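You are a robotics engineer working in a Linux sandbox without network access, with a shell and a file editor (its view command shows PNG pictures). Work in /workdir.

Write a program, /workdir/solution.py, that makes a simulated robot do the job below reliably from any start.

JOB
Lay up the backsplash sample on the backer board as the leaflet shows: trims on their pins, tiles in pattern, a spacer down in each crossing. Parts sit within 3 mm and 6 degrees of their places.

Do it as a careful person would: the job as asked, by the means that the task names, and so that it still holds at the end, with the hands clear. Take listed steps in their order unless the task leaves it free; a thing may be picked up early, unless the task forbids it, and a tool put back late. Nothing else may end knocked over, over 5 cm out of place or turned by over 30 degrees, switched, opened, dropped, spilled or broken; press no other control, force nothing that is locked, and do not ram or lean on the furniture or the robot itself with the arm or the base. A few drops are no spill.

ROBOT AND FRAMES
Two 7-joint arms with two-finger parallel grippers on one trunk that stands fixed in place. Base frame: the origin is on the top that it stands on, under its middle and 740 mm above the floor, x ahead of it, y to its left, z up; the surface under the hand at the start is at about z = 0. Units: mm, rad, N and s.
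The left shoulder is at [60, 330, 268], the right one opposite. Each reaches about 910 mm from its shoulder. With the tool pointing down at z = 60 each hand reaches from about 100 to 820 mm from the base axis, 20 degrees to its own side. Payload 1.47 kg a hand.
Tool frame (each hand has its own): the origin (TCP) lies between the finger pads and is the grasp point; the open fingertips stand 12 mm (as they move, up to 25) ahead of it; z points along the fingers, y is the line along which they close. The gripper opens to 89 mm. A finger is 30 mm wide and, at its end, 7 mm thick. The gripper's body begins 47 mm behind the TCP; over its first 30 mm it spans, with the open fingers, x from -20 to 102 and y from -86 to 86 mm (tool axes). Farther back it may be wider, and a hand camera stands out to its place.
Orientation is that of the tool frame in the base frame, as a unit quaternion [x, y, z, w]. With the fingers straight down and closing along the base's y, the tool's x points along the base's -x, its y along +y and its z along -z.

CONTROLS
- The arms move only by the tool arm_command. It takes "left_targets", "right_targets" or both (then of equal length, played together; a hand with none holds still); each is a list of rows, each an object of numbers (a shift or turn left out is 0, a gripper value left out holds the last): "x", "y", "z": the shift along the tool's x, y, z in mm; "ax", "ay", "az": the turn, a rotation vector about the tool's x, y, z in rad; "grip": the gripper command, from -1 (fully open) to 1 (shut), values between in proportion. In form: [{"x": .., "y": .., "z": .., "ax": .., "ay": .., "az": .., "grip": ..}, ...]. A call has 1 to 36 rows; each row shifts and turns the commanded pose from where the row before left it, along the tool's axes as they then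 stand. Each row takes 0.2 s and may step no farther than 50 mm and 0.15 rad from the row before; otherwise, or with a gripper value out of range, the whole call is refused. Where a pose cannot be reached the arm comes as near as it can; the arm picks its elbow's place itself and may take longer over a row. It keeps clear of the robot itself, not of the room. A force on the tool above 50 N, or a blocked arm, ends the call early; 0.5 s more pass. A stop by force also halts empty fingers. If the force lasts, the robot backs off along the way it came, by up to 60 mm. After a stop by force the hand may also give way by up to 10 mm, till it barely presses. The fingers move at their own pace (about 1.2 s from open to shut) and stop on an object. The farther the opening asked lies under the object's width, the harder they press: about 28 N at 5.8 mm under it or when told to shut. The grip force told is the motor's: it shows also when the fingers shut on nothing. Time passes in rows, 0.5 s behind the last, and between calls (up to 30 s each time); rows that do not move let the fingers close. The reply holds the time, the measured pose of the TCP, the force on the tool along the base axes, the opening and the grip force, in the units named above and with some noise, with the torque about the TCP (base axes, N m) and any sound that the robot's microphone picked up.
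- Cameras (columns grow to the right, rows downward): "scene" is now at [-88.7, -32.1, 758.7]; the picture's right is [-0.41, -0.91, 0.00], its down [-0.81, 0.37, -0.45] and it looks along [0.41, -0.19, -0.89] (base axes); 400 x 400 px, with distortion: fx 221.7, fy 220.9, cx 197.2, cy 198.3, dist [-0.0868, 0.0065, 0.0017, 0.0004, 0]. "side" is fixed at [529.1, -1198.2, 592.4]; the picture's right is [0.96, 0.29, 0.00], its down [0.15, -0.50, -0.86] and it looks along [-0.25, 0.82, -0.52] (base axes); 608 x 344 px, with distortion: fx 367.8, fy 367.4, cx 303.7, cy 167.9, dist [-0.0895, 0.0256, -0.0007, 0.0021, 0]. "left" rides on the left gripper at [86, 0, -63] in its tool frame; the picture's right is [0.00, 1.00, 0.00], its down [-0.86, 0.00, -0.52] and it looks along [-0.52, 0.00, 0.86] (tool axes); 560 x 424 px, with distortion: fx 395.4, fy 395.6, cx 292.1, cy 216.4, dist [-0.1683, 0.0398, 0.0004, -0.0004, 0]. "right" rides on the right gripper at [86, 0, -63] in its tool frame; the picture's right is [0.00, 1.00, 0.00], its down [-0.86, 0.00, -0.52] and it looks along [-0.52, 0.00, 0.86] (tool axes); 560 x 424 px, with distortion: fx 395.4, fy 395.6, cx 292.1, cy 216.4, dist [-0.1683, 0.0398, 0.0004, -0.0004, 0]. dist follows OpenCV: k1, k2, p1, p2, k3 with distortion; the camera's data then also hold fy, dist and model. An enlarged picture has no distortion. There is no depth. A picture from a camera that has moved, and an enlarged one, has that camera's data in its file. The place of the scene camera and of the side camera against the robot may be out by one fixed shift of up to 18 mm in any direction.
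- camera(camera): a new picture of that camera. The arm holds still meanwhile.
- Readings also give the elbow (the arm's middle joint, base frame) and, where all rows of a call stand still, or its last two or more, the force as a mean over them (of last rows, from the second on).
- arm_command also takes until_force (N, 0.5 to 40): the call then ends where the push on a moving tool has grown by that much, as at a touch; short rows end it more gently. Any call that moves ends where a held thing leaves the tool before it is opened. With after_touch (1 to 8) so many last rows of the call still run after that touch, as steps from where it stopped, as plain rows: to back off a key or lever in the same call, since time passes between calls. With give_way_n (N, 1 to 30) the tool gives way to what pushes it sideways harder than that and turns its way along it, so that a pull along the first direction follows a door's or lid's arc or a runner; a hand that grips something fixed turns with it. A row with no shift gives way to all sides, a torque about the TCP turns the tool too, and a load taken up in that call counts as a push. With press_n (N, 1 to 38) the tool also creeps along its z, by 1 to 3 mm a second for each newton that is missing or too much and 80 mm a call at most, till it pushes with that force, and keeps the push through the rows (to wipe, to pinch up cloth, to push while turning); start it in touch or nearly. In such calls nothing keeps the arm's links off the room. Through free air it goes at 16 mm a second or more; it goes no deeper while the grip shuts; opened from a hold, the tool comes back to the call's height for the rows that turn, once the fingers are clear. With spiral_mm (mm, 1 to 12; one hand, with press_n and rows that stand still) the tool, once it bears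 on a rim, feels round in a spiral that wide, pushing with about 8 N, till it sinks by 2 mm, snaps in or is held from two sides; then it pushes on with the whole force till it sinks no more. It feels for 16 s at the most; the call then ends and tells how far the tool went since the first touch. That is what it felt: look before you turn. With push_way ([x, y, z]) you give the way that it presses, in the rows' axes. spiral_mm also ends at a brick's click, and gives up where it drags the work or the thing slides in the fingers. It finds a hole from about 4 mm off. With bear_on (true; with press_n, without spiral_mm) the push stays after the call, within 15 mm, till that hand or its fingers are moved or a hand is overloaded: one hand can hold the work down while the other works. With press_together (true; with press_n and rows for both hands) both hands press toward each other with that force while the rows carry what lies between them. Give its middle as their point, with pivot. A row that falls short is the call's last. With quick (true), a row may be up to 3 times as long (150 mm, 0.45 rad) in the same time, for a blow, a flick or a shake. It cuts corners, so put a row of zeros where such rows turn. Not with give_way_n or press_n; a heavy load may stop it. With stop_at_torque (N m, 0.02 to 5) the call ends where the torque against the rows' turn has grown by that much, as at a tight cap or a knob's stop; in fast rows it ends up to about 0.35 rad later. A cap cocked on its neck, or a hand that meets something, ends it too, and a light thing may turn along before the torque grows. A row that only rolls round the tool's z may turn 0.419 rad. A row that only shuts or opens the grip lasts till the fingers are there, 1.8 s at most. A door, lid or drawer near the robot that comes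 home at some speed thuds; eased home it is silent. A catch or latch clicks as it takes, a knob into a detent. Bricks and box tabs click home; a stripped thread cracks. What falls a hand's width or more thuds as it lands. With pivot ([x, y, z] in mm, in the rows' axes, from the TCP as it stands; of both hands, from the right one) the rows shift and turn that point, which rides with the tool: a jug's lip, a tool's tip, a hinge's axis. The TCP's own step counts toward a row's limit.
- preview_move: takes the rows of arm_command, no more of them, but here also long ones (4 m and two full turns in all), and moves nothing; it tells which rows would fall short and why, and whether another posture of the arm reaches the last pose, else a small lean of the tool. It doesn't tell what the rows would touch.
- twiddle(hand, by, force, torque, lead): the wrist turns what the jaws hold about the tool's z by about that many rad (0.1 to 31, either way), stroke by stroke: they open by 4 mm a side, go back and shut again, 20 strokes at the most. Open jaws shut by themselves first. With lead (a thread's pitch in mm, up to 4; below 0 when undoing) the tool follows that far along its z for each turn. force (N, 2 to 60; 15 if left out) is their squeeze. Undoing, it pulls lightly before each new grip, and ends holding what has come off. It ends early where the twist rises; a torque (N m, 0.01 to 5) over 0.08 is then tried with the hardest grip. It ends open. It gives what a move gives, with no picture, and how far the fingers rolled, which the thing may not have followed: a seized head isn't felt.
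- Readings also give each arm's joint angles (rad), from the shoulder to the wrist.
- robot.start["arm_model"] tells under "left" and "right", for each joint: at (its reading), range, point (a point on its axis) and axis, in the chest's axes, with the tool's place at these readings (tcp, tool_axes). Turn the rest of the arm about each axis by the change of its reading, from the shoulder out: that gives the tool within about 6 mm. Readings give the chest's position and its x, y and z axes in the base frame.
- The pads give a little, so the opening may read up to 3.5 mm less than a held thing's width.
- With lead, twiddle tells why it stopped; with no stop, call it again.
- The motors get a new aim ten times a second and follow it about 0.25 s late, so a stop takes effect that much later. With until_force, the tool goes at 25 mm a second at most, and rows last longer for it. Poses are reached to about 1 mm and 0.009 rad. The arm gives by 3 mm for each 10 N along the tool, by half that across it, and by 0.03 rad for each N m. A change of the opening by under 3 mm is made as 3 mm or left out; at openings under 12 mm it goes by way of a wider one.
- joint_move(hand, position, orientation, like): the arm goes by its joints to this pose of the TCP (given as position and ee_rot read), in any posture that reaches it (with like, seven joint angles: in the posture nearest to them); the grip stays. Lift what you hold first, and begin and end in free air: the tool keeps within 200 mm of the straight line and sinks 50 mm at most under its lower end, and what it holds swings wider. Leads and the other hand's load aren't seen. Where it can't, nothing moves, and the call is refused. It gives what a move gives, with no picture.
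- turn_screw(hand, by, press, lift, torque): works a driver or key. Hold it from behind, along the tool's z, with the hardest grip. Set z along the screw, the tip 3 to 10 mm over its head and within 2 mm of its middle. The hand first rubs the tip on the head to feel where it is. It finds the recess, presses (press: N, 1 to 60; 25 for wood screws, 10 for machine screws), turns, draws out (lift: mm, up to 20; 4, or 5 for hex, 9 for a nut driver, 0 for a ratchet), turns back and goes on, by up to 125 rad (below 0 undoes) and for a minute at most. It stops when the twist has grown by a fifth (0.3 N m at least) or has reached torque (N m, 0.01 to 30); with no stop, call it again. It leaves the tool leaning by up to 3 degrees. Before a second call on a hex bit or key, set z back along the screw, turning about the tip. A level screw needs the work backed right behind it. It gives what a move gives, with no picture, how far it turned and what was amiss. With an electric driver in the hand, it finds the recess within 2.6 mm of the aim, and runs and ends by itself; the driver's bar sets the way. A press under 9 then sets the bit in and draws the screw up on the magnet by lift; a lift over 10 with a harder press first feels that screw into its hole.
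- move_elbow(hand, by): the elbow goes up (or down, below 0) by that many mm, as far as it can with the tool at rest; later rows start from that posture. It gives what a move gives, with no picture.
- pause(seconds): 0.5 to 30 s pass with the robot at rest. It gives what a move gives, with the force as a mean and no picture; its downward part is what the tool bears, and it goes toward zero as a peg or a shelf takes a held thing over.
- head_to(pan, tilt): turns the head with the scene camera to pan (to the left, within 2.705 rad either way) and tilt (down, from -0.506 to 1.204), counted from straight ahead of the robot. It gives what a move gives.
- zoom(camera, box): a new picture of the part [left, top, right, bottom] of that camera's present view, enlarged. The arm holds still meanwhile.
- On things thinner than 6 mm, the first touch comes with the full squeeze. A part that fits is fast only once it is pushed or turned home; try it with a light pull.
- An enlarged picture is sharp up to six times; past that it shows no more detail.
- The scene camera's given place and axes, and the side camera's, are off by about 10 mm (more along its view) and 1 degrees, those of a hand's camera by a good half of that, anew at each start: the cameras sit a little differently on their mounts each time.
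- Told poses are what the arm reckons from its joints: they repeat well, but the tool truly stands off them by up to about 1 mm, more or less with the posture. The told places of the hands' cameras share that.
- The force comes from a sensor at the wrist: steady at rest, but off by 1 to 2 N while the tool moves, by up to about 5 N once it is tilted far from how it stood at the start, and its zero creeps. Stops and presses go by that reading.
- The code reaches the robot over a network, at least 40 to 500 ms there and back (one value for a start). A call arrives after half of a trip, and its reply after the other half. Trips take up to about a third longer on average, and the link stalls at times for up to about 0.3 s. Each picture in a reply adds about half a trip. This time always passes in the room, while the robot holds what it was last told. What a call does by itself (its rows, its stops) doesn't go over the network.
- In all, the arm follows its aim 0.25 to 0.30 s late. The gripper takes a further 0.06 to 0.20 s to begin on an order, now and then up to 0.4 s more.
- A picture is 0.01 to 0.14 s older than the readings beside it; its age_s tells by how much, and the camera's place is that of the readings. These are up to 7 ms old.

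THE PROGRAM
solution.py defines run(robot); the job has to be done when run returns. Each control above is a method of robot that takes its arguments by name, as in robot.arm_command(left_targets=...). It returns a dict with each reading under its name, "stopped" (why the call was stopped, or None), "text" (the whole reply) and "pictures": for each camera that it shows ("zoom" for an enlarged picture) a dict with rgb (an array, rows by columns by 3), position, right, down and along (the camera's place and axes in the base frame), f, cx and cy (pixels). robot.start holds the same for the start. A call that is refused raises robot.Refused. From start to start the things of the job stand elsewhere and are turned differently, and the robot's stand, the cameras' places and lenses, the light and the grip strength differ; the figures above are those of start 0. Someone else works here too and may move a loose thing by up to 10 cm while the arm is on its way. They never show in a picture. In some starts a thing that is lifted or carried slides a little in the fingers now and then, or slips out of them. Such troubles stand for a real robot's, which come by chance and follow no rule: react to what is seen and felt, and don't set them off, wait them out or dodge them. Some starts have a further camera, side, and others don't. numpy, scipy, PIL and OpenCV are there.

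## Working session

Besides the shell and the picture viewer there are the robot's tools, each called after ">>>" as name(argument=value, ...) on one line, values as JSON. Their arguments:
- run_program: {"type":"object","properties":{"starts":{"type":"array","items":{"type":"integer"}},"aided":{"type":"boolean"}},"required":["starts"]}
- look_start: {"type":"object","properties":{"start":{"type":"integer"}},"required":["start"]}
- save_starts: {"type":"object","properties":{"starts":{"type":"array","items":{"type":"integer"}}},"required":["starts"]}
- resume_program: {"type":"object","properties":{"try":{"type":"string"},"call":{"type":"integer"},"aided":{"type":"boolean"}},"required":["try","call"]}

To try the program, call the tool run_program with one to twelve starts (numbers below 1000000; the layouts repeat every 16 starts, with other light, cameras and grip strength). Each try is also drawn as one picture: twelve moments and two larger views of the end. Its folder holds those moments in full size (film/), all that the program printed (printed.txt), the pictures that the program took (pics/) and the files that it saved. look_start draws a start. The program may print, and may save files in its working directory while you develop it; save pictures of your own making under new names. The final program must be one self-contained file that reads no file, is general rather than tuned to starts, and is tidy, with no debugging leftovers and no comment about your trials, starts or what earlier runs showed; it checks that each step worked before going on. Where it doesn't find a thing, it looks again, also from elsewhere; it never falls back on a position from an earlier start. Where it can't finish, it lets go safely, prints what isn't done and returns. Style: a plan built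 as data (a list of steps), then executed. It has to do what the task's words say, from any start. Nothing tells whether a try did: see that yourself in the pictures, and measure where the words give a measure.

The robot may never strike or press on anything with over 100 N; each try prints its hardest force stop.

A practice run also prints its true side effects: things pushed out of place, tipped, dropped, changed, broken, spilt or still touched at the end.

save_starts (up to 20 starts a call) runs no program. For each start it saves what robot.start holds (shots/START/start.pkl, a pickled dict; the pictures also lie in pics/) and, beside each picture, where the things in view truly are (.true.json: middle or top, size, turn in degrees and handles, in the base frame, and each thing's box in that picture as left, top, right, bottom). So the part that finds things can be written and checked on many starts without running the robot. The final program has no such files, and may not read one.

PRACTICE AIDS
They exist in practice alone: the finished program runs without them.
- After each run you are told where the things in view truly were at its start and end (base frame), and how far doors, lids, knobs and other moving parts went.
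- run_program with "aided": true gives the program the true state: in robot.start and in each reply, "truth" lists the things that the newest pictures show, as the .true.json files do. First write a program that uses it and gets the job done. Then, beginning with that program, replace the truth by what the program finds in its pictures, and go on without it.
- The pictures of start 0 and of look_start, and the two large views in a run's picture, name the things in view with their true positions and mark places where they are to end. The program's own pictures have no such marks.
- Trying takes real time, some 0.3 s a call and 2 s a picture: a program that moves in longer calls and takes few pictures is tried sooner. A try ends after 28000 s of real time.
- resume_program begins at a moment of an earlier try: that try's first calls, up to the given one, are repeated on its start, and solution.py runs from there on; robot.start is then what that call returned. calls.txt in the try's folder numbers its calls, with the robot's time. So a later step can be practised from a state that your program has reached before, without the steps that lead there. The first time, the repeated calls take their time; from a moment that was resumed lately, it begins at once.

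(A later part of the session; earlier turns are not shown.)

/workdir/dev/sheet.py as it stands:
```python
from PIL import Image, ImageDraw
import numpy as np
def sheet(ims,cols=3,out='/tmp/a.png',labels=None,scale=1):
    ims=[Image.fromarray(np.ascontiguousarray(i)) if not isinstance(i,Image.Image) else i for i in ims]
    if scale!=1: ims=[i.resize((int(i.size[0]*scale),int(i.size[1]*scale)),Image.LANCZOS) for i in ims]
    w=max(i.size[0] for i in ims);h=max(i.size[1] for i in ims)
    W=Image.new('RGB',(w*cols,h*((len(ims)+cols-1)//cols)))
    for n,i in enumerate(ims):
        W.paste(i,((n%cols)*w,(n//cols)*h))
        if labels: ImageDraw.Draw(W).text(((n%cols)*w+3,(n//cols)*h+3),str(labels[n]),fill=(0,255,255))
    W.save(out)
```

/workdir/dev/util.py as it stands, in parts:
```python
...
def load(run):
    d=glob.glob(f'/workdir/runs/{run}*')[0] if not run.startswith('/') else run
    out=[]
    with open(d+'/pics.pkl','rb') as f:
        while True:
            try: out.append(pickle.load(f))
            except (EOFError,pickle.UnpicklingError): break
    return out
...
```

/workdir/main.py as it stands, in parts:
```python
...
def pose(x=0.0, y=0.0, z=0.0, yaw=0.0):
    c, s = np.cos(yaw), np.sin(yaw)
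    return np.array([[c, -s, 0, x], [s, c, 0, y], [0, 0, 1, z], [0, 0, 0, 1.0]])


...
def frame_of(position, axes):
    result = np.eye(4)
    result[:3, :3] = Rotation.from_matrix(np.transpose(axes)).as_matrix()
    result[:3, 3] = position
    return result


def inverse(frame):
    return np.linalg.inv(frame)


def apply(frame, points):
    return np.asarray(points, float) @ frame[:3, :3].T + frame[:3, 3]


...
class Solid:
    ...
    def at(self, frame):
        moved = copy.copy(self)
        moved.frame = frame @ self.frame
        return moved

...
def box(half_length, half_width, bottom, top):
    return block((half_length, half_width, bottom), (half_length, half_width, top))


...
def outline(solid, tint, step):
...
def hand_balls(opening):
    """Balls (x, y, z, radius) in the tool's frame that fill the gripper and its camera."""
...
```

>>> run_program(starts=[0], aided=true)

```text
start 0: the program ran to its end; ended at 20 s after 11 calls; force stops 0; side effects: none; picture: runs/014_start0/film.png
truly, at the start (base frame, mm): backer board middle [301.0, -274.0, 11.0], turned -91.0 degrees; edge trim middle [466.0, -729.0, 6.0], turned 75.0 degrees; edge trim middle [390.0, -641.0, 6.0], turned -98.0 degrees; wall tile middle [197.0, -677.0, 5.0], turned 45.0 degrees; wall tile middle [565.0, 188.0, 5.0], turned 39.0 degrees; wall tile middle [299.0, 120.0, 5.0], turned -84.0 degrees; wall tile middle [505.0, 5.0, 5.0], turned -139.0 degrees; wall tile middle [297.0, -14.0, 5.0], turned -99.0 degrees; wall tile middle [383.0, 140.0, 5.0], turned -82.0 degrees; liner tile middle [409.0, -542.0, 5.0], turned -86.0 degrees; liner tile middle [59.0, -472.0, 5.0], turned 44.0 degrees; liner tile middle [299.0, -547.0, 5.0], turned 150.0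 degrees; wall tile middle [152.0, 182.0, 5.0], turned 108.0 degrees; wall tile middle [386.0, -1.0, 5.0], turned -106.0 degrees; wall tile middle [116.0, -33.0, 5.0], turned 180.0 degrees; cross spacer middle [115.0, -120.0, 14.0], turned 1.0 degrees
truly, at the end (base frame, mm): backer board middle [301.0, -274.0, 11.0], turned -91.0 degrees; edge trim middle [466.0, -729.0, 6.0], turned 75.0 degrees; edge trim middle [390.0, -641.0, 6.0], turned -98.0 degrees; wall tile middle [197.0, -677.0, 5.0], turned 45.0 degrees; wall tile middle [565.0, 188.0, 5.0], turned 39.0 degrees; wall tile middle [299.0, 120.0, 5.0], turned -84.0 degrees; wall tile middle [505.0, 5.0, 5.0], turned -139.0 degrees; wall tile middle [297.0, -14.0, 5.0], turned -99.0 degrees; wall tile middle [383.0, 140.0, 5.0], turned -82.0 degrees; liner tile middle [409.0, -542.0, 5.0], turned -86.0 degrees; liner tile middle [59.0, -472.0, 5.0], turned 44.0 degrees; liner tile middle [299.0, -547.0, 5.0], turned 150.0 degrees; wall tile middle [152.0, 182.0, 5.0], turned 108.0 degrees; wall tile middle [386.0, -1.0, 5.0], turned -106.0 degrees; wall tile middle [116.0, -33.0, 5.0], turned 180.0 degrees; cross spacer middle [115.0, -120.0, 14.0], turned 1.0 degrees
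no -0.5 0
no -0.5 1.5707963267948966
no -0.5 3.141592653589793
no -0.5 -1.5707963267948966
no 0.5 0.7853981633974483
no 0.5 2.356194490192345
```

```bash
cd /workdir && cat > /tmp/p2.py <<'EOF'
import sys; sys.path.insert(0,'/workdir/dev')
from util import *
out=pickle.load(open('/workdir/runs/014_start0/probe.pkl','rb')); ims=[]
for z,T,op,q in out:
    cam=frame_of(z['position'],[z['right'],z['down'],z['along']]); im=np.ascontiguousarray(z['rgb']); s=640/im.shape[0]; im=cv2.resize(im,None,fx=s,fy=s)
    def px(p):
        l=apply(inverse(cam),apply(T,p)); return (l[...,:2]/l[...,2:]*z['f']+(z['cx'],z['cy']))*s, z['f']*s/l[...,2]
    for bl in hand_balls(op):
        c,k=px(bl[:3]); cv2.circle(im,tuple(c.astype(int)),int(bl[3]*k),(255,0,255),1,cv2.LINE_AA)
    ims.append(im); print(im.shape,z['rgb'].shape,apply(inverse(T),cam[:3,3]))
cv2.imwrite('/tmp/v.png',np.hstack(ims)[...,::-1])
EOF
python3 /tmp/p2.py
```

```text
(640, 1125, 3) (346, 608, 3) [   6.56  570.79 -402.7 ]
(640, 1125, 3) (346, 608, 3) [-530.42  211.31 -402.9 ]
(640, 1125, 3) (346, 608, 3) [ 569.93   -3.85 -403.69]
```

View /tmp/v.png

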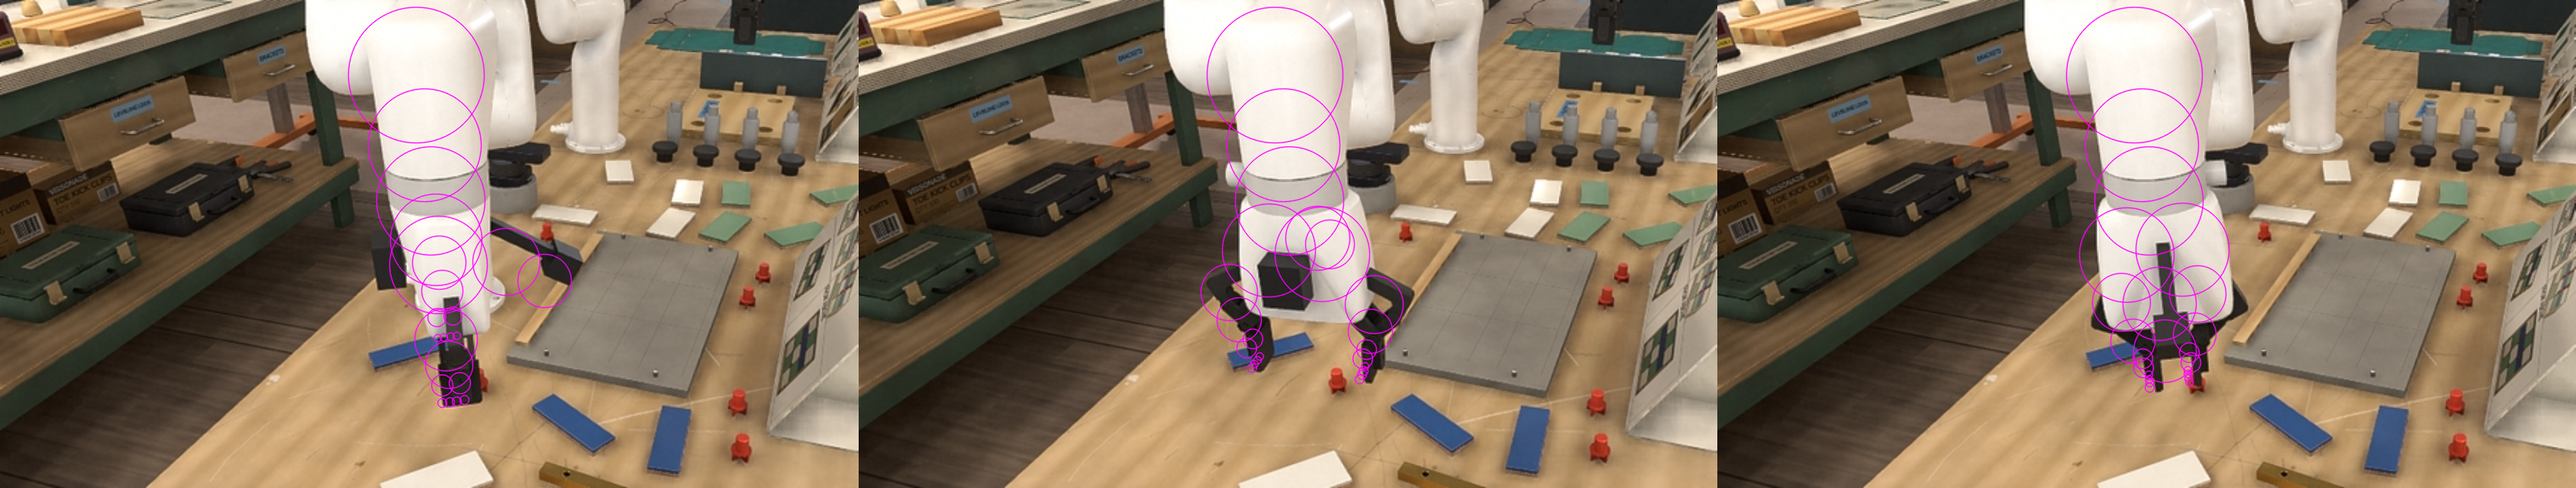

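```bash
cd /workdir && cat > /tmp/p2.py <<'EOF'
import sys; sys.path.insert(0,'/workdir/dev')
from util import *
out=pickle.load(open('/workdir/runs/014_start0/probe.pkl','rb')); ims=[]
for i,(z,T,op,q) in enumerate(out):
    cam=frame_of(z['position'],[z['right'],z['down'],z['along']]); im=np.ascontiguousarray(z['rgb']); s=3.2; im=cv2.resize(im,None,fx=s,fy=s,interpolation=cv2.INTER_CUBIC)
    def px(p):
        l=apply(inverse(cam),apply(T,p)); return (l[...,:2]/l[...,2:]*z['f']+(z['cx']+5.0,z['cy']+0.5))*s, z['f']*s/l[...,2]
    B=box(12,19,-117,-72).at(pose(-47))
    for a in outline(B,(0,0,0),2)[:,0]: cv2.circle(im,tuple(px(a)[0].astype(int)),1,(0,255,0),-1)
    for bl in list(hand_balls(op))+[(0,-48,-172,16),(0,48,-172,5)]:
        bl=np.array(bl,float); c,k=px(bl[:3]); cv2.circle(im,tuple(c.astype(int)),int(bl[3]*k),(255,0,255),1,cv2.LINE_AA)
    ims.append(im[250:1000,730:1350])
cv2.imwrite('/tmp/v.png',np.hstack(ims)[...,::-1])
EOF
python3 /tmp/p2.py
```

```text
(no output)
```

View /tmp/v.png

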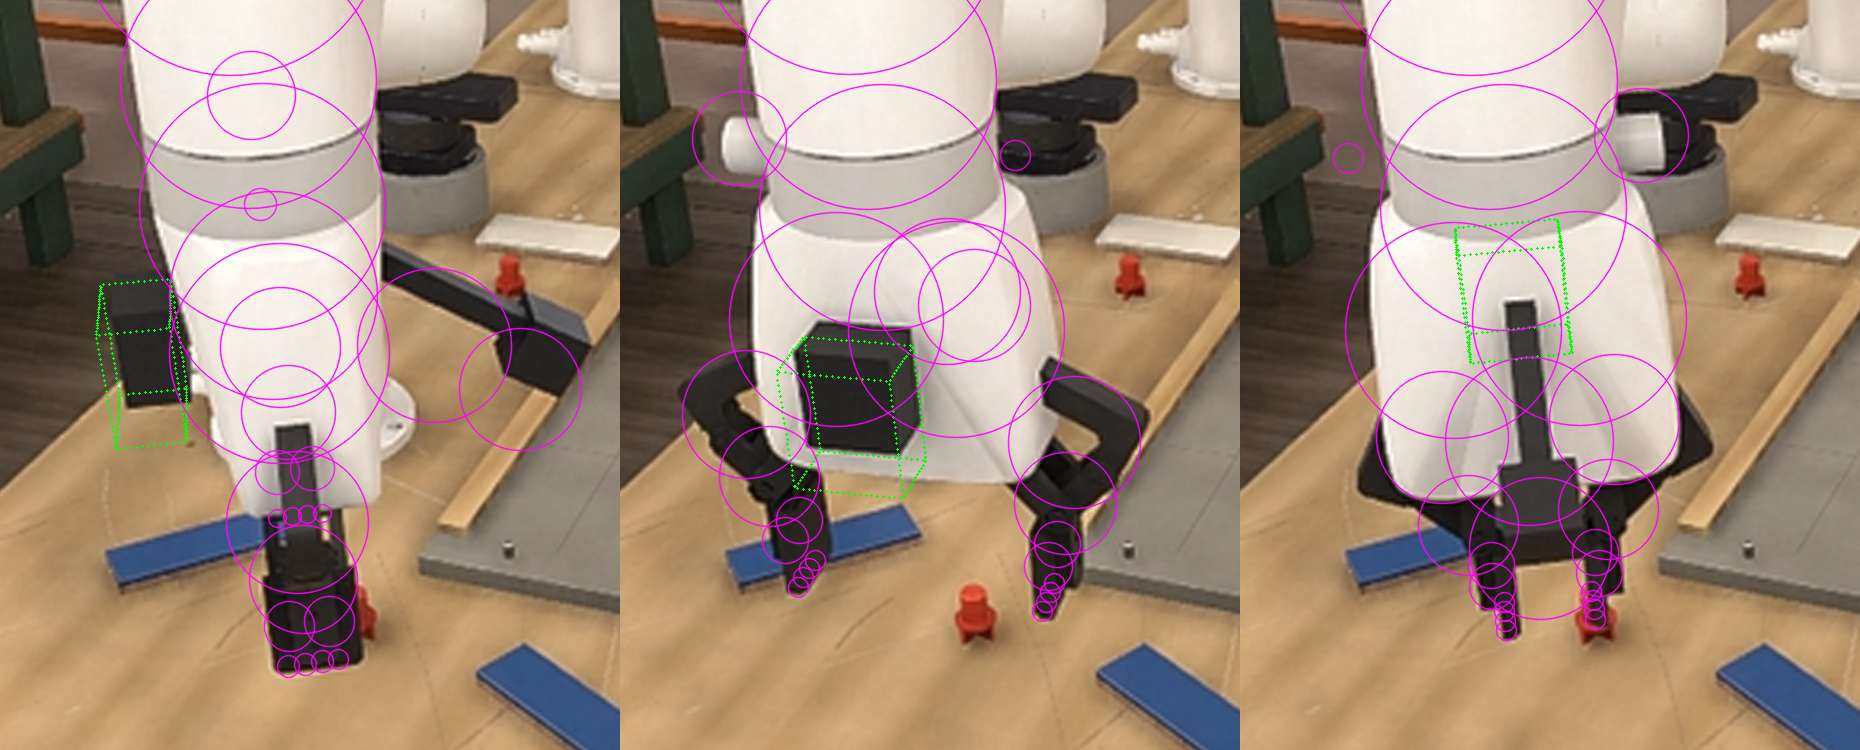

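```bash
cd /workdir; wc -l src/*; cat src/p1_geometry.py src/p2_things.py
```

```text
  214 src/p1_geometry.py
  139 src/p2_things.py
  228 src/p3_vision.py
  237 src/p4_arm.py
  228 src/p5_mover.py
  357 src/p6_bench.py
  218 src/p7_handler.py
  233 src/p8_job.py
 1854 total
"""Lay up the backsplash sample: two trims, twelve tiles and six spacers on the backer board.

The hand cameras find the board, the leaflet (an obstacle) and the loose parts, and are calibrated
on the board's own lines.  PLAN is then worked off step by step.  Every part is lined up with the
board in one picture, set down by touch and looked at again before the next step begins.

Units are mm and rad.  Poses are 4 x 4 matrices, in the base frame unless said otherwise.
"""
import copy
import itertools
from dataclasses import dataclass, field, replace

import cv2
import numpy as np
from scipy.ndimage import gaussian_filter1d
from scipy.optimize import linprog
from scipy.spatial import ConvexHull
from scipy.spatial.transform import Rotation

# ------------------------------------------------------------------------------------ geometry

PI = np.pi
FINGERS_DOWN = np.diag([1.0, -1.0, -1.0, 1.0])


def pose(x=0.0, y=0.0, z=0.0, yaw=0.0):
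    c, s = np.cos(yaw), np.sin(yaw)
    return np.array([[c, -s, 0, x], [s, c, 0, y], [0, 0, 1, z], [0, 0, 0, 1.0]])


def twist(change):
    """The pose given by a shift and a rotation vector."""
    result = np.eye(4)
    result[:3, :3] = cv2.Rodrigues(np.array(change[3:], float))[0]
    result[:3, 3] = change[:3]
    return result


def untwist(frame):
    return np.concatenate([frame[:3, 3], cv2.Rodrigues(frame[:3, :3])[0].ravel()])


def frame_of(position, axes):
    result = np.eye(4)
    result[:3, :3] = Rotation.from_matrix(np.transpose(axes)).as_matrix()
    result[:3, 3] = position
    return result


def inverse(frame):
    return np.linalg.inv(frame)


def apply(frame, points):
    return np.asarray(points, float) @ frame[:3, :3].T + frame[:3, 3]


def heading(frame):
    return np.arctan2(frame[1, 0], frame[0, 0])


def level(frame):
    return pose(*frame[:3, 3], heading(frame))


def tilt(frame):
    return np.arccos(min(abs(frame[2, 2]), 1))


def raised(frame, by):
    return pose(z=by) @ frame


def at_height(frame, z):
    return raised(frame, z - frame[2, 3])


def wrap(angle, period=2 * PI):
    return (angle + period / 2) % period - period / 2


def norm(vectors):
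    return np.linalg.norm(vectors, axis=-1)


def unit(vectors):
    return vectors / np.maximum(norm(vectors), 1e-9)[..., None]


def apart(a, b):
    """The level distance between two poses."""
    return norm(a[:2, 3] - b[:2, 3])


def alike(a, b, distance, degrees):
    change = untwist(inverse(a) @ b)
    return norm(change[:3]) < distance and norm(change[3:]) < np.radians(degrees)


def between(a, b, step, turn):
    """Poses on the straight way from a to b, the last being b, at most step and turn apart."""
    change = untwist(inverse(a) @ b)
    count = int(np.ceil(max(norm(change[:3]) / step, norm(change[3:]) / turn, 1e-6)))
    return [a @ twist(change * k / count) for k in range(1, count + 1)]


def lattice(xs, ys, zs):
    return np.array(list(itertools.product(xs, ys, zs)), float)


class Solid:
    """A convex body."""

    def __init__(self, corners):
        self.hull = ConvexHull(corners)
        self.planes = np.unique(self.hull.equations.round(5), axis=0)
        self.middle = (self.hull.max_bound + self.hull.min_bound) / 2
        self.half = (self.hull.max_bound - self.hull.min_bound) / 2
        self.frame = np.eye(4)

    def at(self, frame):
        moved = copy.copy(self)
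        moved.frame = frame @ self.frame
        return moved

    def grown(self, by):
        larger = copy.copy(self)
        larger.planes, larger.half = self.planes - (0, 0, 0, by), self.half + by
        return larger

    def distance(self, points):
        """How far the points lie from the body's bounding box."""
        local = apply(inverse(self.frame), points) - self.middle
        return norm(np.maximum(np.abs(local) - self.half, 0))

    def hides(self, eye, points, depth=1.0):
        """Which rays from the eye meet the body before depth times the way to their point."""
        back = inverse(self.frame)
        eye = apply(back, eye)
        rate = (apply(back, points) - eye) @ self.planes[:, :3].T
        room = -0.15 - self.planes[:, 3] - self.planes[:, :3] @ eye
        cut = room / np.where(rate == 0, 1e-9, rate)
        enter = np.where(rate < 0, cut, 0).max(axis=-1)
        leave = np.where(rate >= 0, cut, np.inf).min(axis=-1)
        return (enter < leave) & (enter < depth) & (leave > 0)


def block(*layers):
    """A body about the z axis from layers of (half length, half width, z)."""
    return Solid(np.vstack([lattice((-x, x), (-y, y), (z,)) for x, y, z in layers]))


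def box(half_length, half_width, bottom, top):
    return block((half_length, half_width, bottom), (half_length, half_width, top))


def drum(*layers):
    """A round body about the z axis from layers of (radius, z)."""
    angles = np.arange(32) * PI / 16
    return Solid([(r * np.cos(a), r * np.sin(a), z) for r, z in layers for a in angles])


# A sketch is an array of marks by which a thing is recognised.  Each mark holds a point, the way
# its edge runs, the normals of the two faces that meet there, and a tint: weights on the logarithms
# of red, green and blue whose sum falls by about one across the edge, from the thing outward.

def stroke(a, b, normals, tint, step):
    a, b = np.array(a, float), np.array(b, float)
    count = max(1, round(norm(b - a) / step))
    return np.array([[a + (b - a) * (k + 0.5) / count, unit(b - a), *normals, tint]
                     for k in range(count)])


def drawn_line(a, b, tint, step):
    return stroke(a, b, ((0, 0, 1), (0, 0, -1)), tint, step)


def placed_sketch(frame, sketch):
    moved = sketch.copy()
    moved[:, :4] = sketch[:, :4] @ frame[:3, :3].T
    moved[:, 0] += frame[:3, 3]
    return moved


def outline(solid, tint, step):
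    hull, strokes = solid.hull, []
    for face, neighbours in enumerate(hull.neighbors):
        for corner, other in enumerate(neighbours):
            normals = hull.equations[[face, other], :3]
            if face < other and normals[0] @ normals[1] < 0.999:
                a, b = hull.points[np.delete(hull.simplices[face], corner)]
                strokes.append(stroke(a, b, normals, tint, step))
    return placed_sketch(solid.frame, np.concatenate(strokes))


@dataclass
class Model:
    """What a thing looks like: its sketch, and the bodies of it that may hide some of its marks."""
    sketch: np.ndarray
    bodies: tuple = ()
    one_colour: bool = False    # then a mark with another of the bodies behind it does not show either


def rim_probes(half_length, half_width, inside, outside, step):
    """Pairs of points just inside and just outside a rectangle."""
    pairs = []
    for sign in (-1, 1):
        for x in np.linspace(inside - half_length, half_length - inside, round(2 * half_length / step)):
            pairs.append([(x, sign * (half_width - inside)), (x, sign * (half_width + outside))])
        for y in np.linspace(inside - half_width, half_width - inside, max(3, round(2 * half_width / step))):
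            pairs.append([(sign * (half_length - inside), y), (sign * (half_length + outside), y)])
    return np.array(pairs)


# -------------------------------------------------------------------------- the things and the plan

@dataclass(eq=False)
class Kind:
    """A sort of part.  Its frame lies in the middle of its underside, x along its length."""
    name: str
    body: Solid
    model: Model
    tint: np.ndarray
    hue: tuple                  # ranges of log(red / green) and log(green / blue) against grey
    width: float                # between the finger pads
    tip_height: float           # of the fingertips over its underside, when it is held
    shifts: tuple               # how far from its middle, toward the camera, it may be gripped
    probes: np.ndarray = None
    symmetry: float = PI
    sides: int = 2              # the number of ways round that the hand can take it
    leans: tuple = (0,)         # of the hand that takes it, about the line between the pads

    @property
    def height(self):
        return 2 * self.body.half[2]

    def footprint(self, margin, z=0.0):
        """Points all over its underside, widened by the margin."""
        return lattice(*(np.linspace(-half, half, int(half / 3) + 2) for half in self.body.half[:2] + margin), (z,))


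def tile_kind(name, width, tint, hue):
    half, tint = width / 2, np.array(tint)
    glaze = block((51.9, half - 0.1, 5.3), (51.9, half - 0.1, 7.9), (50.8, half - 1.2, 9))
    return Kind(name, box(52, half, 0, 9), Model(outline(glaze, tint, 3)), tint, hue, width, 2,
                (0, 15, -15, 30), rim_probes(52, half, 3, 5, 9))


def trim_kind():
    body, tint = box(98, 8, 0, 12), np.array([0, 3.0, -3.0])
    holes = [outline(drum((3.85, 11.9), (3.85, 12)).at(pose(x)), (-0.6, -0.6, 0), 1) for x in (-70, 70)]
    return Kind("trim", body, Model(np.concatenate([outline(body, tint, 3), *holes])), tint,
                ((0.0, 0.45), (0.39, 2.0)), 16, 2.4, (5, 20, 35), rim_probes(98, 8, 3, 13, 11))


def spacer_kind():
    blade, tint = block((11, 0.75, 0), (11, 1.5, 2.3), (11, 1.5, 9)), np.array([1.4, -1.4, 0])
    lumps = (blade, blade.at(pose(yaw=PI / 2)), drum((11, 9), (11, 10.5)),
             drum((7, 10), (7, 26.6), (5.6, 28)))
    model = Model(np.concatenate([outline(lump, tint, 1) for lump in lumps]), lumps, one_colour=True)
    return Kind("spacer", box(11, 11, 0, 28), model, tint, ((0.55, 3.0), (-0.4, 0.4)), 14, 11.6, (0,),
                symmetry=PI / 2, sides=8, leans=(0, 0.22, -0.22))


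GREEN = tile_kind("green tile", 50, (-3.5, 3.5, 0), ((-0.7, -0.11), (0.03, 0.45)))
WHITE = tile_kind("white tile", 50, (0, 0, 2.2), ((-0.08, 0.07), (-0.1, 0.1)))
LINER = tile_kind("blue liner", 34, (-1.8, 0, 1.8), ((-1.5, -0.04), (-1.2, -0.14)))
TRIM = trim_kind()
SPACER = spacer_kind()
KINDS = (GREEN, WHITE, LINER, TRIM, SPACER)

# The board's frame lies on the table under its middle, x along the batten and y away from it.
BOARD_TOP = 12.0
SLAB = block((185, 115, 0), (185, 115, 11), (184, 114, BOARD_TOP))
BATTEN = block((160, 9, 11), (160, 9, 18), (159.2, 8.2, 19)).at(pose(y=-104))
NOT_WOOD = np.array([-2.8, 0, 2.8])
WOOD_HUE = ((0.07, 0.26), (0.14, 0.36))
INK = np.array([-4.0, -4.0, -4.0])
BOARD_SKETCH = np.concatenate(
    [[mark for mark in outline(SLAB, NOT_WOOD, 5) if mark[0, 1] > -110 or abs(mark[0, 0]) > 165],
     [mark for mark in outline(BATTEN, -NOT_WOOD, 6) if mark[0, 1] > -97 or abs(mark[0, 0]) > 159]]
    + [drawn_line((-157, y, BOARD_TOP), (157, y, BOARD_TOP), INK, 4) for y in (-43, 11, 49, 103)]
    + [drawn_line((x, -88, BOARD_TOP), (x, 104, BOARD_TOP), INK, 4) for x in (-54, 54)])
BOARD_PROBES = np.array(
    [pair for pair in rim_probes(185, 115, 6, 14, 20) if pair[1, 1] > -115]
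    + [[(x, -88), (x, -104)] for x in range(-150, 151, 20)]
    + [[(s * 174, y), (s * 146, y)] for s in (-1, 1) for y in (-101, -104, -107, -110)])

# The leaflet is a card that leans back on a foot; its frame lies in the middle of its lower edge.
CARD = box(212, 150, -3, 0).at(twist([0, 75, 130, PI / 3, 0, 0]))
CARD_FOOT = box(213, 50, 0, 165).at(pose(y=150))
CARD_MODEL = Model(np.array([mark for mark in outline(CARD, NOT_WOOD, 8) if mark[0, 2] < 90]))
LEAFLET_SHAPE = Solid(np.vstack([lattice((-222, 222), (-8, 205), (-1,)), lattice((-222, 222), (145, 160), (272,))]))
LEAFLET_PROBES = np.array(
    [[(x, 7), (x, -7)] for x in range(-200, 201, 20)]
    + [[(s * 202, y), (s * 222, y)] for s in (-1, 1) for y in (3, 6, 9, 12)])

JOINT = 4.0
FINGER_ROOM = 15.0


@dataclass(frozen=True)
class Step:
    """One part and its place on the board."""
    name: str
    kind: Kind
    x: float
    y: float
    yaw: float = 0.0
    lead: float = 0.0           # a tile is set down this far out, for the finger, and pushed home
    then_check: bool = False    # whether the whole board is looked over after this step

    @property
    def place(self):
        return pose(self.x, self.y, BOARD_TOP, self.yaw)


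def row(number, y, ends, middle, lead=FINGER_ROOM - JOINT):
    places = (("left", -108.2, ends), ("right", 108.2, ends), ("middle", 0, middle))
    return [Step(f"{side} {kind.name} of row {number}", kind, x, y, lead=lead) for side, x, kind in places]


def checked(*steps):
    return [*steps[:-1], replace(steps[-1], then_check=True)]


PLAN = [
    Step("left trim", TRIM, -169.4, 3, PI / 2),
    Step("right trim", TRIM, 169.4, 3, PI / 2),
    *checked(*row(1, -69.9, ends=WHITE, middle=GREEN, lead=FINGER_ROOM),
             *row(2, -15.7, ends=GREEN, middle=WHITE),
             *row(3, 30.5, ends=LINER, middle=LINER),
             *row(4, 76.7, ends=WHITE, middle=GREEN)),
    *checked(*(Step(f"{side} spacer over row {number}", SPACER, x, y)
               for number, y in ((1, -42.8), (2, 11.4), (3, 49.6)) for side, x in (("left", -54), ("right", 54)))),
]


@dataclass(eq=False)
class Part:
    kind: Kind
    at: np.ndarray
    seen_from: float = 0.0      # the camera's distance when it was measured

    @property
    def solid(self):
        return self.kind.body.at(self.at)


class Setback(Exception):
    """Something did not go as meant; the step may be tried again."""
```

```bash
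cd /workdir; cat src/p3_vision.py
```

```text
# -------------------------------------------------------------------------------------- vision

def spread(x, y, z, roll, pitch, yaw):
    """How far a guessed pose may be out, in mm and degrees."""
    return np.array([x, y, z, *np.radians([roll, pitch, yaw])])


def settle(errors, spreads, scale):
    """Robust least squares for changes that are expected to be within spreads of zero."""
    change = np.zeros(len(spreads))
    steps = np.eye(len(spreads)) * 1e-3
    for _ in range(4):
        now = errors(change * spreads)
        slope = np.array([errors((change + step) * spreads) - now for step in steps]).T * 1e3
        move = np.zeros(len(spreads))
        for _ in range(4):
            weighted = slope.T / (1 + ((now + slope @ move) / scale) ** 2) ** 2
            move = -np.linalg.solve(weighted @ slope + np.eye(len(spreads)), weighted @ now + change)
        change += move
        if np.abs(slope @ move).max(initial=0) < 0.5:
            break
    return change * spreads


def strongest(profiles, is_line, offsets, expected, reaches, least):
    """Where each profile falls (or, for a line, peaks) most within reach; not a number if nowhere."""
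    response = np.where(is_line[:, None], -gaussian_filter1d(profiles, 2.2, order=2) * 20,
                        -gaussian_filter1d(profiles, 2.0, order=1) * 7)
    before, peak, after = response[:, :-2], response[:, 1:-1], response[:, 2:]
    distance = np.abs(offsets[1:-1] - np.reshape(expected, (-1, 1))) / reaches[:, None]
    merit = np.minimum(peak, 1.2) * (1 - 0.4 * distance)
    merit *= (peak > least) & (peak >= before) & (peak > after) & (distance <= 1)
    best = np.arange(len(merit)), merit.argmax(axis=1)
    bend = np.minimum(before[best] - 2 * peak[best] + after[best], -1e-9)
    return np.where(merit[best] > 0, offsets[1:-1][best[1]] + 0.25 * (before[best] - after[best]) / bend, np.nan)


@dataclass
class Match:
    """The marks of a sketch that were found in a picture."""
    points: np.ndarray
    pixels: np.ndarray
    normals: np.ndarray
    in_view: int


@dataclass
class Fit:
    at: np.ndarray
    match: Match
    hits: int
    pinning: int                # the hits that would tell of a shift in the way that shows least

    @property
    def support(self):
        return self.hits / max(self.match.in_view, 1)

    @property
    def merit(self):
        return 2 * self.hits - self.match.in_view


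class Picture:
    """A hand camera's picture, with what is needed to measure in it."""

    def __init__(self, shot, arm):
        self.arm = arm
        self.rgb = shot["rgb"]
        self.told = frame_of(shot["position"], [shot["right"], shot["down"], shot["along"]])
        self.focal = np.array([shot["f"], shot.get("fy", shot["f"])])
        self.centre = np.array([shot["cx"], shot["cy"]])
        self.lens = shot.get("dist", np.zeros(5))
        self.tool = arm.tool
        self.fingers = [finger.at(arm.tool) for finger in finger_shapes(arm.opening)]
        self.logs = np.log(self.rgb.astype(np.float32) + 3)

    @property
    def camera(self):
        return self.told @ self.arm.mount

    @property
    def eye(self):
        return self.camera[:3, 3]

    def pixels(self, points, camera=None):
        local = apply(inverse(self.camera if camera is None else camera), points)
        depth = np.maximum(local[..., 2], 1e-3)
        x, y = np.clip(local[..., 0] / depth, -1.3, 1.3), np.clip(local[..., 1] / depth, -1.3, 1.3)
        k1, k2, p1, p2, k3 = self.lens
        r2 = x * x + y * y
        gain = 1 + r2 * (k1 + r2 * (k2 + r2 * k3))
        bent = [x * gain + 2 * p1 * x * y + p2 * (r2 + 2 * x * x),
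                y * gain + 2 * p2 * x * y + p1 * (r2 + 2 * y * y)]
        return np.stack(bent, axis=-1) * self.focal + self.centre

    def shows(self, points, solids=()):
        pixels, eye = self.pixels(points), self.eye
        shown = ((pixels > 4) & (pixels < np.array(self.rgb.shape[1::-1]) - 5)).all(axis=-1)
        for solid in (*self.fingers, *solids):
            shown[shown] = ~solid.hides(eye, points[shown])
        return shown

    def sample(self, pixels):
        pixels = pixels.astype(np.float32)
        return cv2.remap(self.logs, pixels[..., 0], pixels[..., 1], cv2.INTER_LINEAR,
                         borderMode=cv2.BORDER_REPLICATE)

    def tones(self, points):
        """The logarithms of the colours at the points, counted from the board's grey."""
        return self.sample(self.pixels(points)[None])[0] - self.arm.grey

    def match(self, model, at, reach, solids):
        """Look for the model's visible marks within reach of where they are expected."""
        marks, eye = placed_sketch(at, model.sketch), self.eye
        facing = np.einsum("nfk,nk->nf", marks[:, 2:4], eye - marks[:, 0]) > 0
        keep = facing[:, 0] != facing[:, 1]
        keep[keep] = self.shows(marks[keep, 0], solids)
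        for body in model.bodies:
            keep[keep] = ~body.at(at).hides(eye, marks[keep, 0], np.inf if model.one_colour else 1)
        if not keep.any():
            return Match(np.zeros((0, 3)), np.zeros((0, 2)), np.zeros((0, 2)), 0)
        points, ways, first, second, tints = marks[keep].transpose(1, 0, 2)
        is_line = norm(first + second) < 1e-6
        outward = unit(np.cross(ways, points - eye))
        outward *= np.where(((first + second) * outward).sum(axis=1) < 0, -1, 1)[:, None]
        pixels = self.pixels(points)
        along = unit(self.pixels(points + 0.1 * ways) - pixels)
        normals = along[:, ::-1] * (-1, 1)
        per_mm = ((self.pixels(points + 0.1 * outward) - pixels) * normals).sum(axis=1) * 10
        normals *= np.sign(per_mm)[:, None]
        reaches = np.clip(reach * np.abs(per_mm), 1.5, 40)
        offsets = np.arange(-np.ceil(reaches.max()) - 4, np.ceil(reaches.max()) + 4.1, 0.5)
        across = pixels[:, None] + normals[:, None] * offsets[:, None]
        slide = along[:, None] * np.where(is_line, 1.6, 0.5)[:, None, None]
        colours = np.mean([self.sample(across + k * slide) for k in range(-2, 3)], axis=0)
        # Edges are picked in the logarithms, which do not mind the light, and placed in plain colours,
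        # where blur favours neither side.
        rough = strongest(np.einsum("nsk,nk->ns", colours, tints), is_line, offsets, 0, reaches, 0.28)
        rows = np.flatnonzero(np.isfinite(rough))
        middle = colours[rows, np.searchsorted(offsets, rough[rows])]
        plain = np.einsum("nsk,nk->ns", np.exp(colours[rows] - middle[:, None]), tints[rows])
        fine = strongest(plain, is_line[rows], offsets, rough[rows], np.full(len(rows), 2.0), 0.1)
        found = pixels[rows] + normals[rows] * np.where(np.isfinite(fine), fine, rough[rows])[:, None]
        return Match(model.sketch[keep, 0][rows], found, normals[rows], len(points))

    def errors(self, match, at, camera=None):
        return ((self.pixels(apply(at, match.points), camera) - match.pixels) * match.normals).sum(axis=1)

    def fit(self, model, guess, spreads, reach, solids=(), pivot=None):
        """The pose near the guess at which the model agrees best with the picture.

        The spreads hold in the axes of the pivot, which is the thing's own frame if left out.
        """
        pivot = guess if pivot is None else pivot
        rest = inverse(pivot) @ guess
        per_mm = self.focal[0] / norm(guess[:3, 3] - self.eye)
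        at = guess
        for width in (reach, reach / 2, reach / 4, 1.0):
            match = self.match(model, at, max(width, 1.0), solids)
            change = settle(lambda c: self.errors(match, pivot @ twist(c) @ rest),
                            spreads, max(1.2, width * per_mm))
            at = pivot @ twist(change) @ rest
        hit, *shifted = [np.abs(self.errors(match, at @ shift)) < max(1.4, 0.5 * per_mm)
                         for shift in (pose(), pose(x=3), pose(y=3))]
        return Fit(at, match, hit.sum(), min((hit & ~still).sum() for still in shifted))

    def best_fit(self, model, guesses, spreads, reach, solids=()):
        fits = [self.fit(model, guess, spreads, reach, solids) for guess in guesses]
        return max(fits, key=lambda fit: fit.merit)


def has_hue(tones, hue):
    (least_red, most_red), (least_yellow, most_yellow) = hue
    red, yellow = tones[..., 0] - tones[..., 1], tones[..., 1] - tones[..., 2]
    return (red > least_red) & (red < most_red) & (yellow > least_yellow) & (yellow < most_yellow)


class TopView:
    """A picture as seen from straight above, on the plane z, in cells of the given size."""

    def __init__(self, picture, z, cell, solids):
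        eye, way = picture.eye, picture.camera[:3, 2]
        half = 1.15 * (eye[2] - z)
        middle = eye + way * (z - eye[2]) / way[2]
        steps = np.arange(-half, half, cell)
        self.cell = cell
        self.points = middle + np.stack(np.meshgrid(steps, steps, [0.0], indexing="ij"), axis=-1)[:, :, 0]
        self.valid = picture.shows(self.points, solids)
        self.tones = cv2.GaussianBlur(picture.sample(picture.pixels(self.points)), (0, 0), 0.8)
        self.tones -= picture.arm.grey

    def scan(self, probes, tint, seeds, yaws, least):
        """Poses, best first, at which the tint falls between the probes' points, with their scores."""
        margin = int(norm(probes).max() / self.cell) + 2
        values = np.pad(np.where(self.valid, self.tones @ tint, np.nan), margin, constant_values=np.nan)
        stride, values = values.shape[1], values.ravel().astype(np.float32)
        cells = np.argwhere(seeds)
        cells = cells[cells.sum(axis=1) % 2 == 0]
        if not len(cells):
            return []
        starts = ((cells + margin) @ (stride, 1))[:, None]
        scores = []
        for yaw in yaws:
            offsets = np.rint(probes @ pose(yaw=yaw)[:2, :2].T / self.cell).astype(int) @ (stride, 1)
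            fall = np.clip(values[starts + offsets[:, 0]] - values[starts + offsets[:, 1]], 0, 1)
            scores.append(np.where(np.isnan(fall), 0.15, fall).mean(axis=1))
        best_yaw, scores = np.argmax(scores, axis=0), np.max(scores, axis=0)
        points, found = self.points[cells[:, 0], cells[:, 1]], []
        while scores.max() > least:
            best = scores.argmax()
            at = pose(*points[best, :2], 0, yaws[best_yaw[best]])
            found.append((at, scores[best]))
            scores[(np.abs(apply(inverse(at), points)[:, :2]) < np.abs(probes).max(axis=(0, 1))).all(axis=1)] = 0
        return found

    def guesses(self, kind):
        """Rough poses of the parts of a kind."""
        coloured = (has_hue(self.tones, kind.hue) & self.valid).astype(np.uint8)
        if kind.probes is not None:
            window = round(30 / self.cell)
            seeds = cv2.blur(coloured.astype(np.float32), (window, window)) > 0.3
            yaws = np.arange(0, PI, 3.6 / kind.body.half[0])
            return [at for at, _ in self.scan(kind.probes, kind.tint, seeds, yaws, 0.52)]
        count, labels = cv2.connectedComponents(coloured)
        blobs = [self.points[labels == label] for label in range(1, count)]
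        return [pose(*blob.mean(axis=0)[:2]) for blob in blobs if 180 < len(blob) * self.cell ** 2 < 2200]
```

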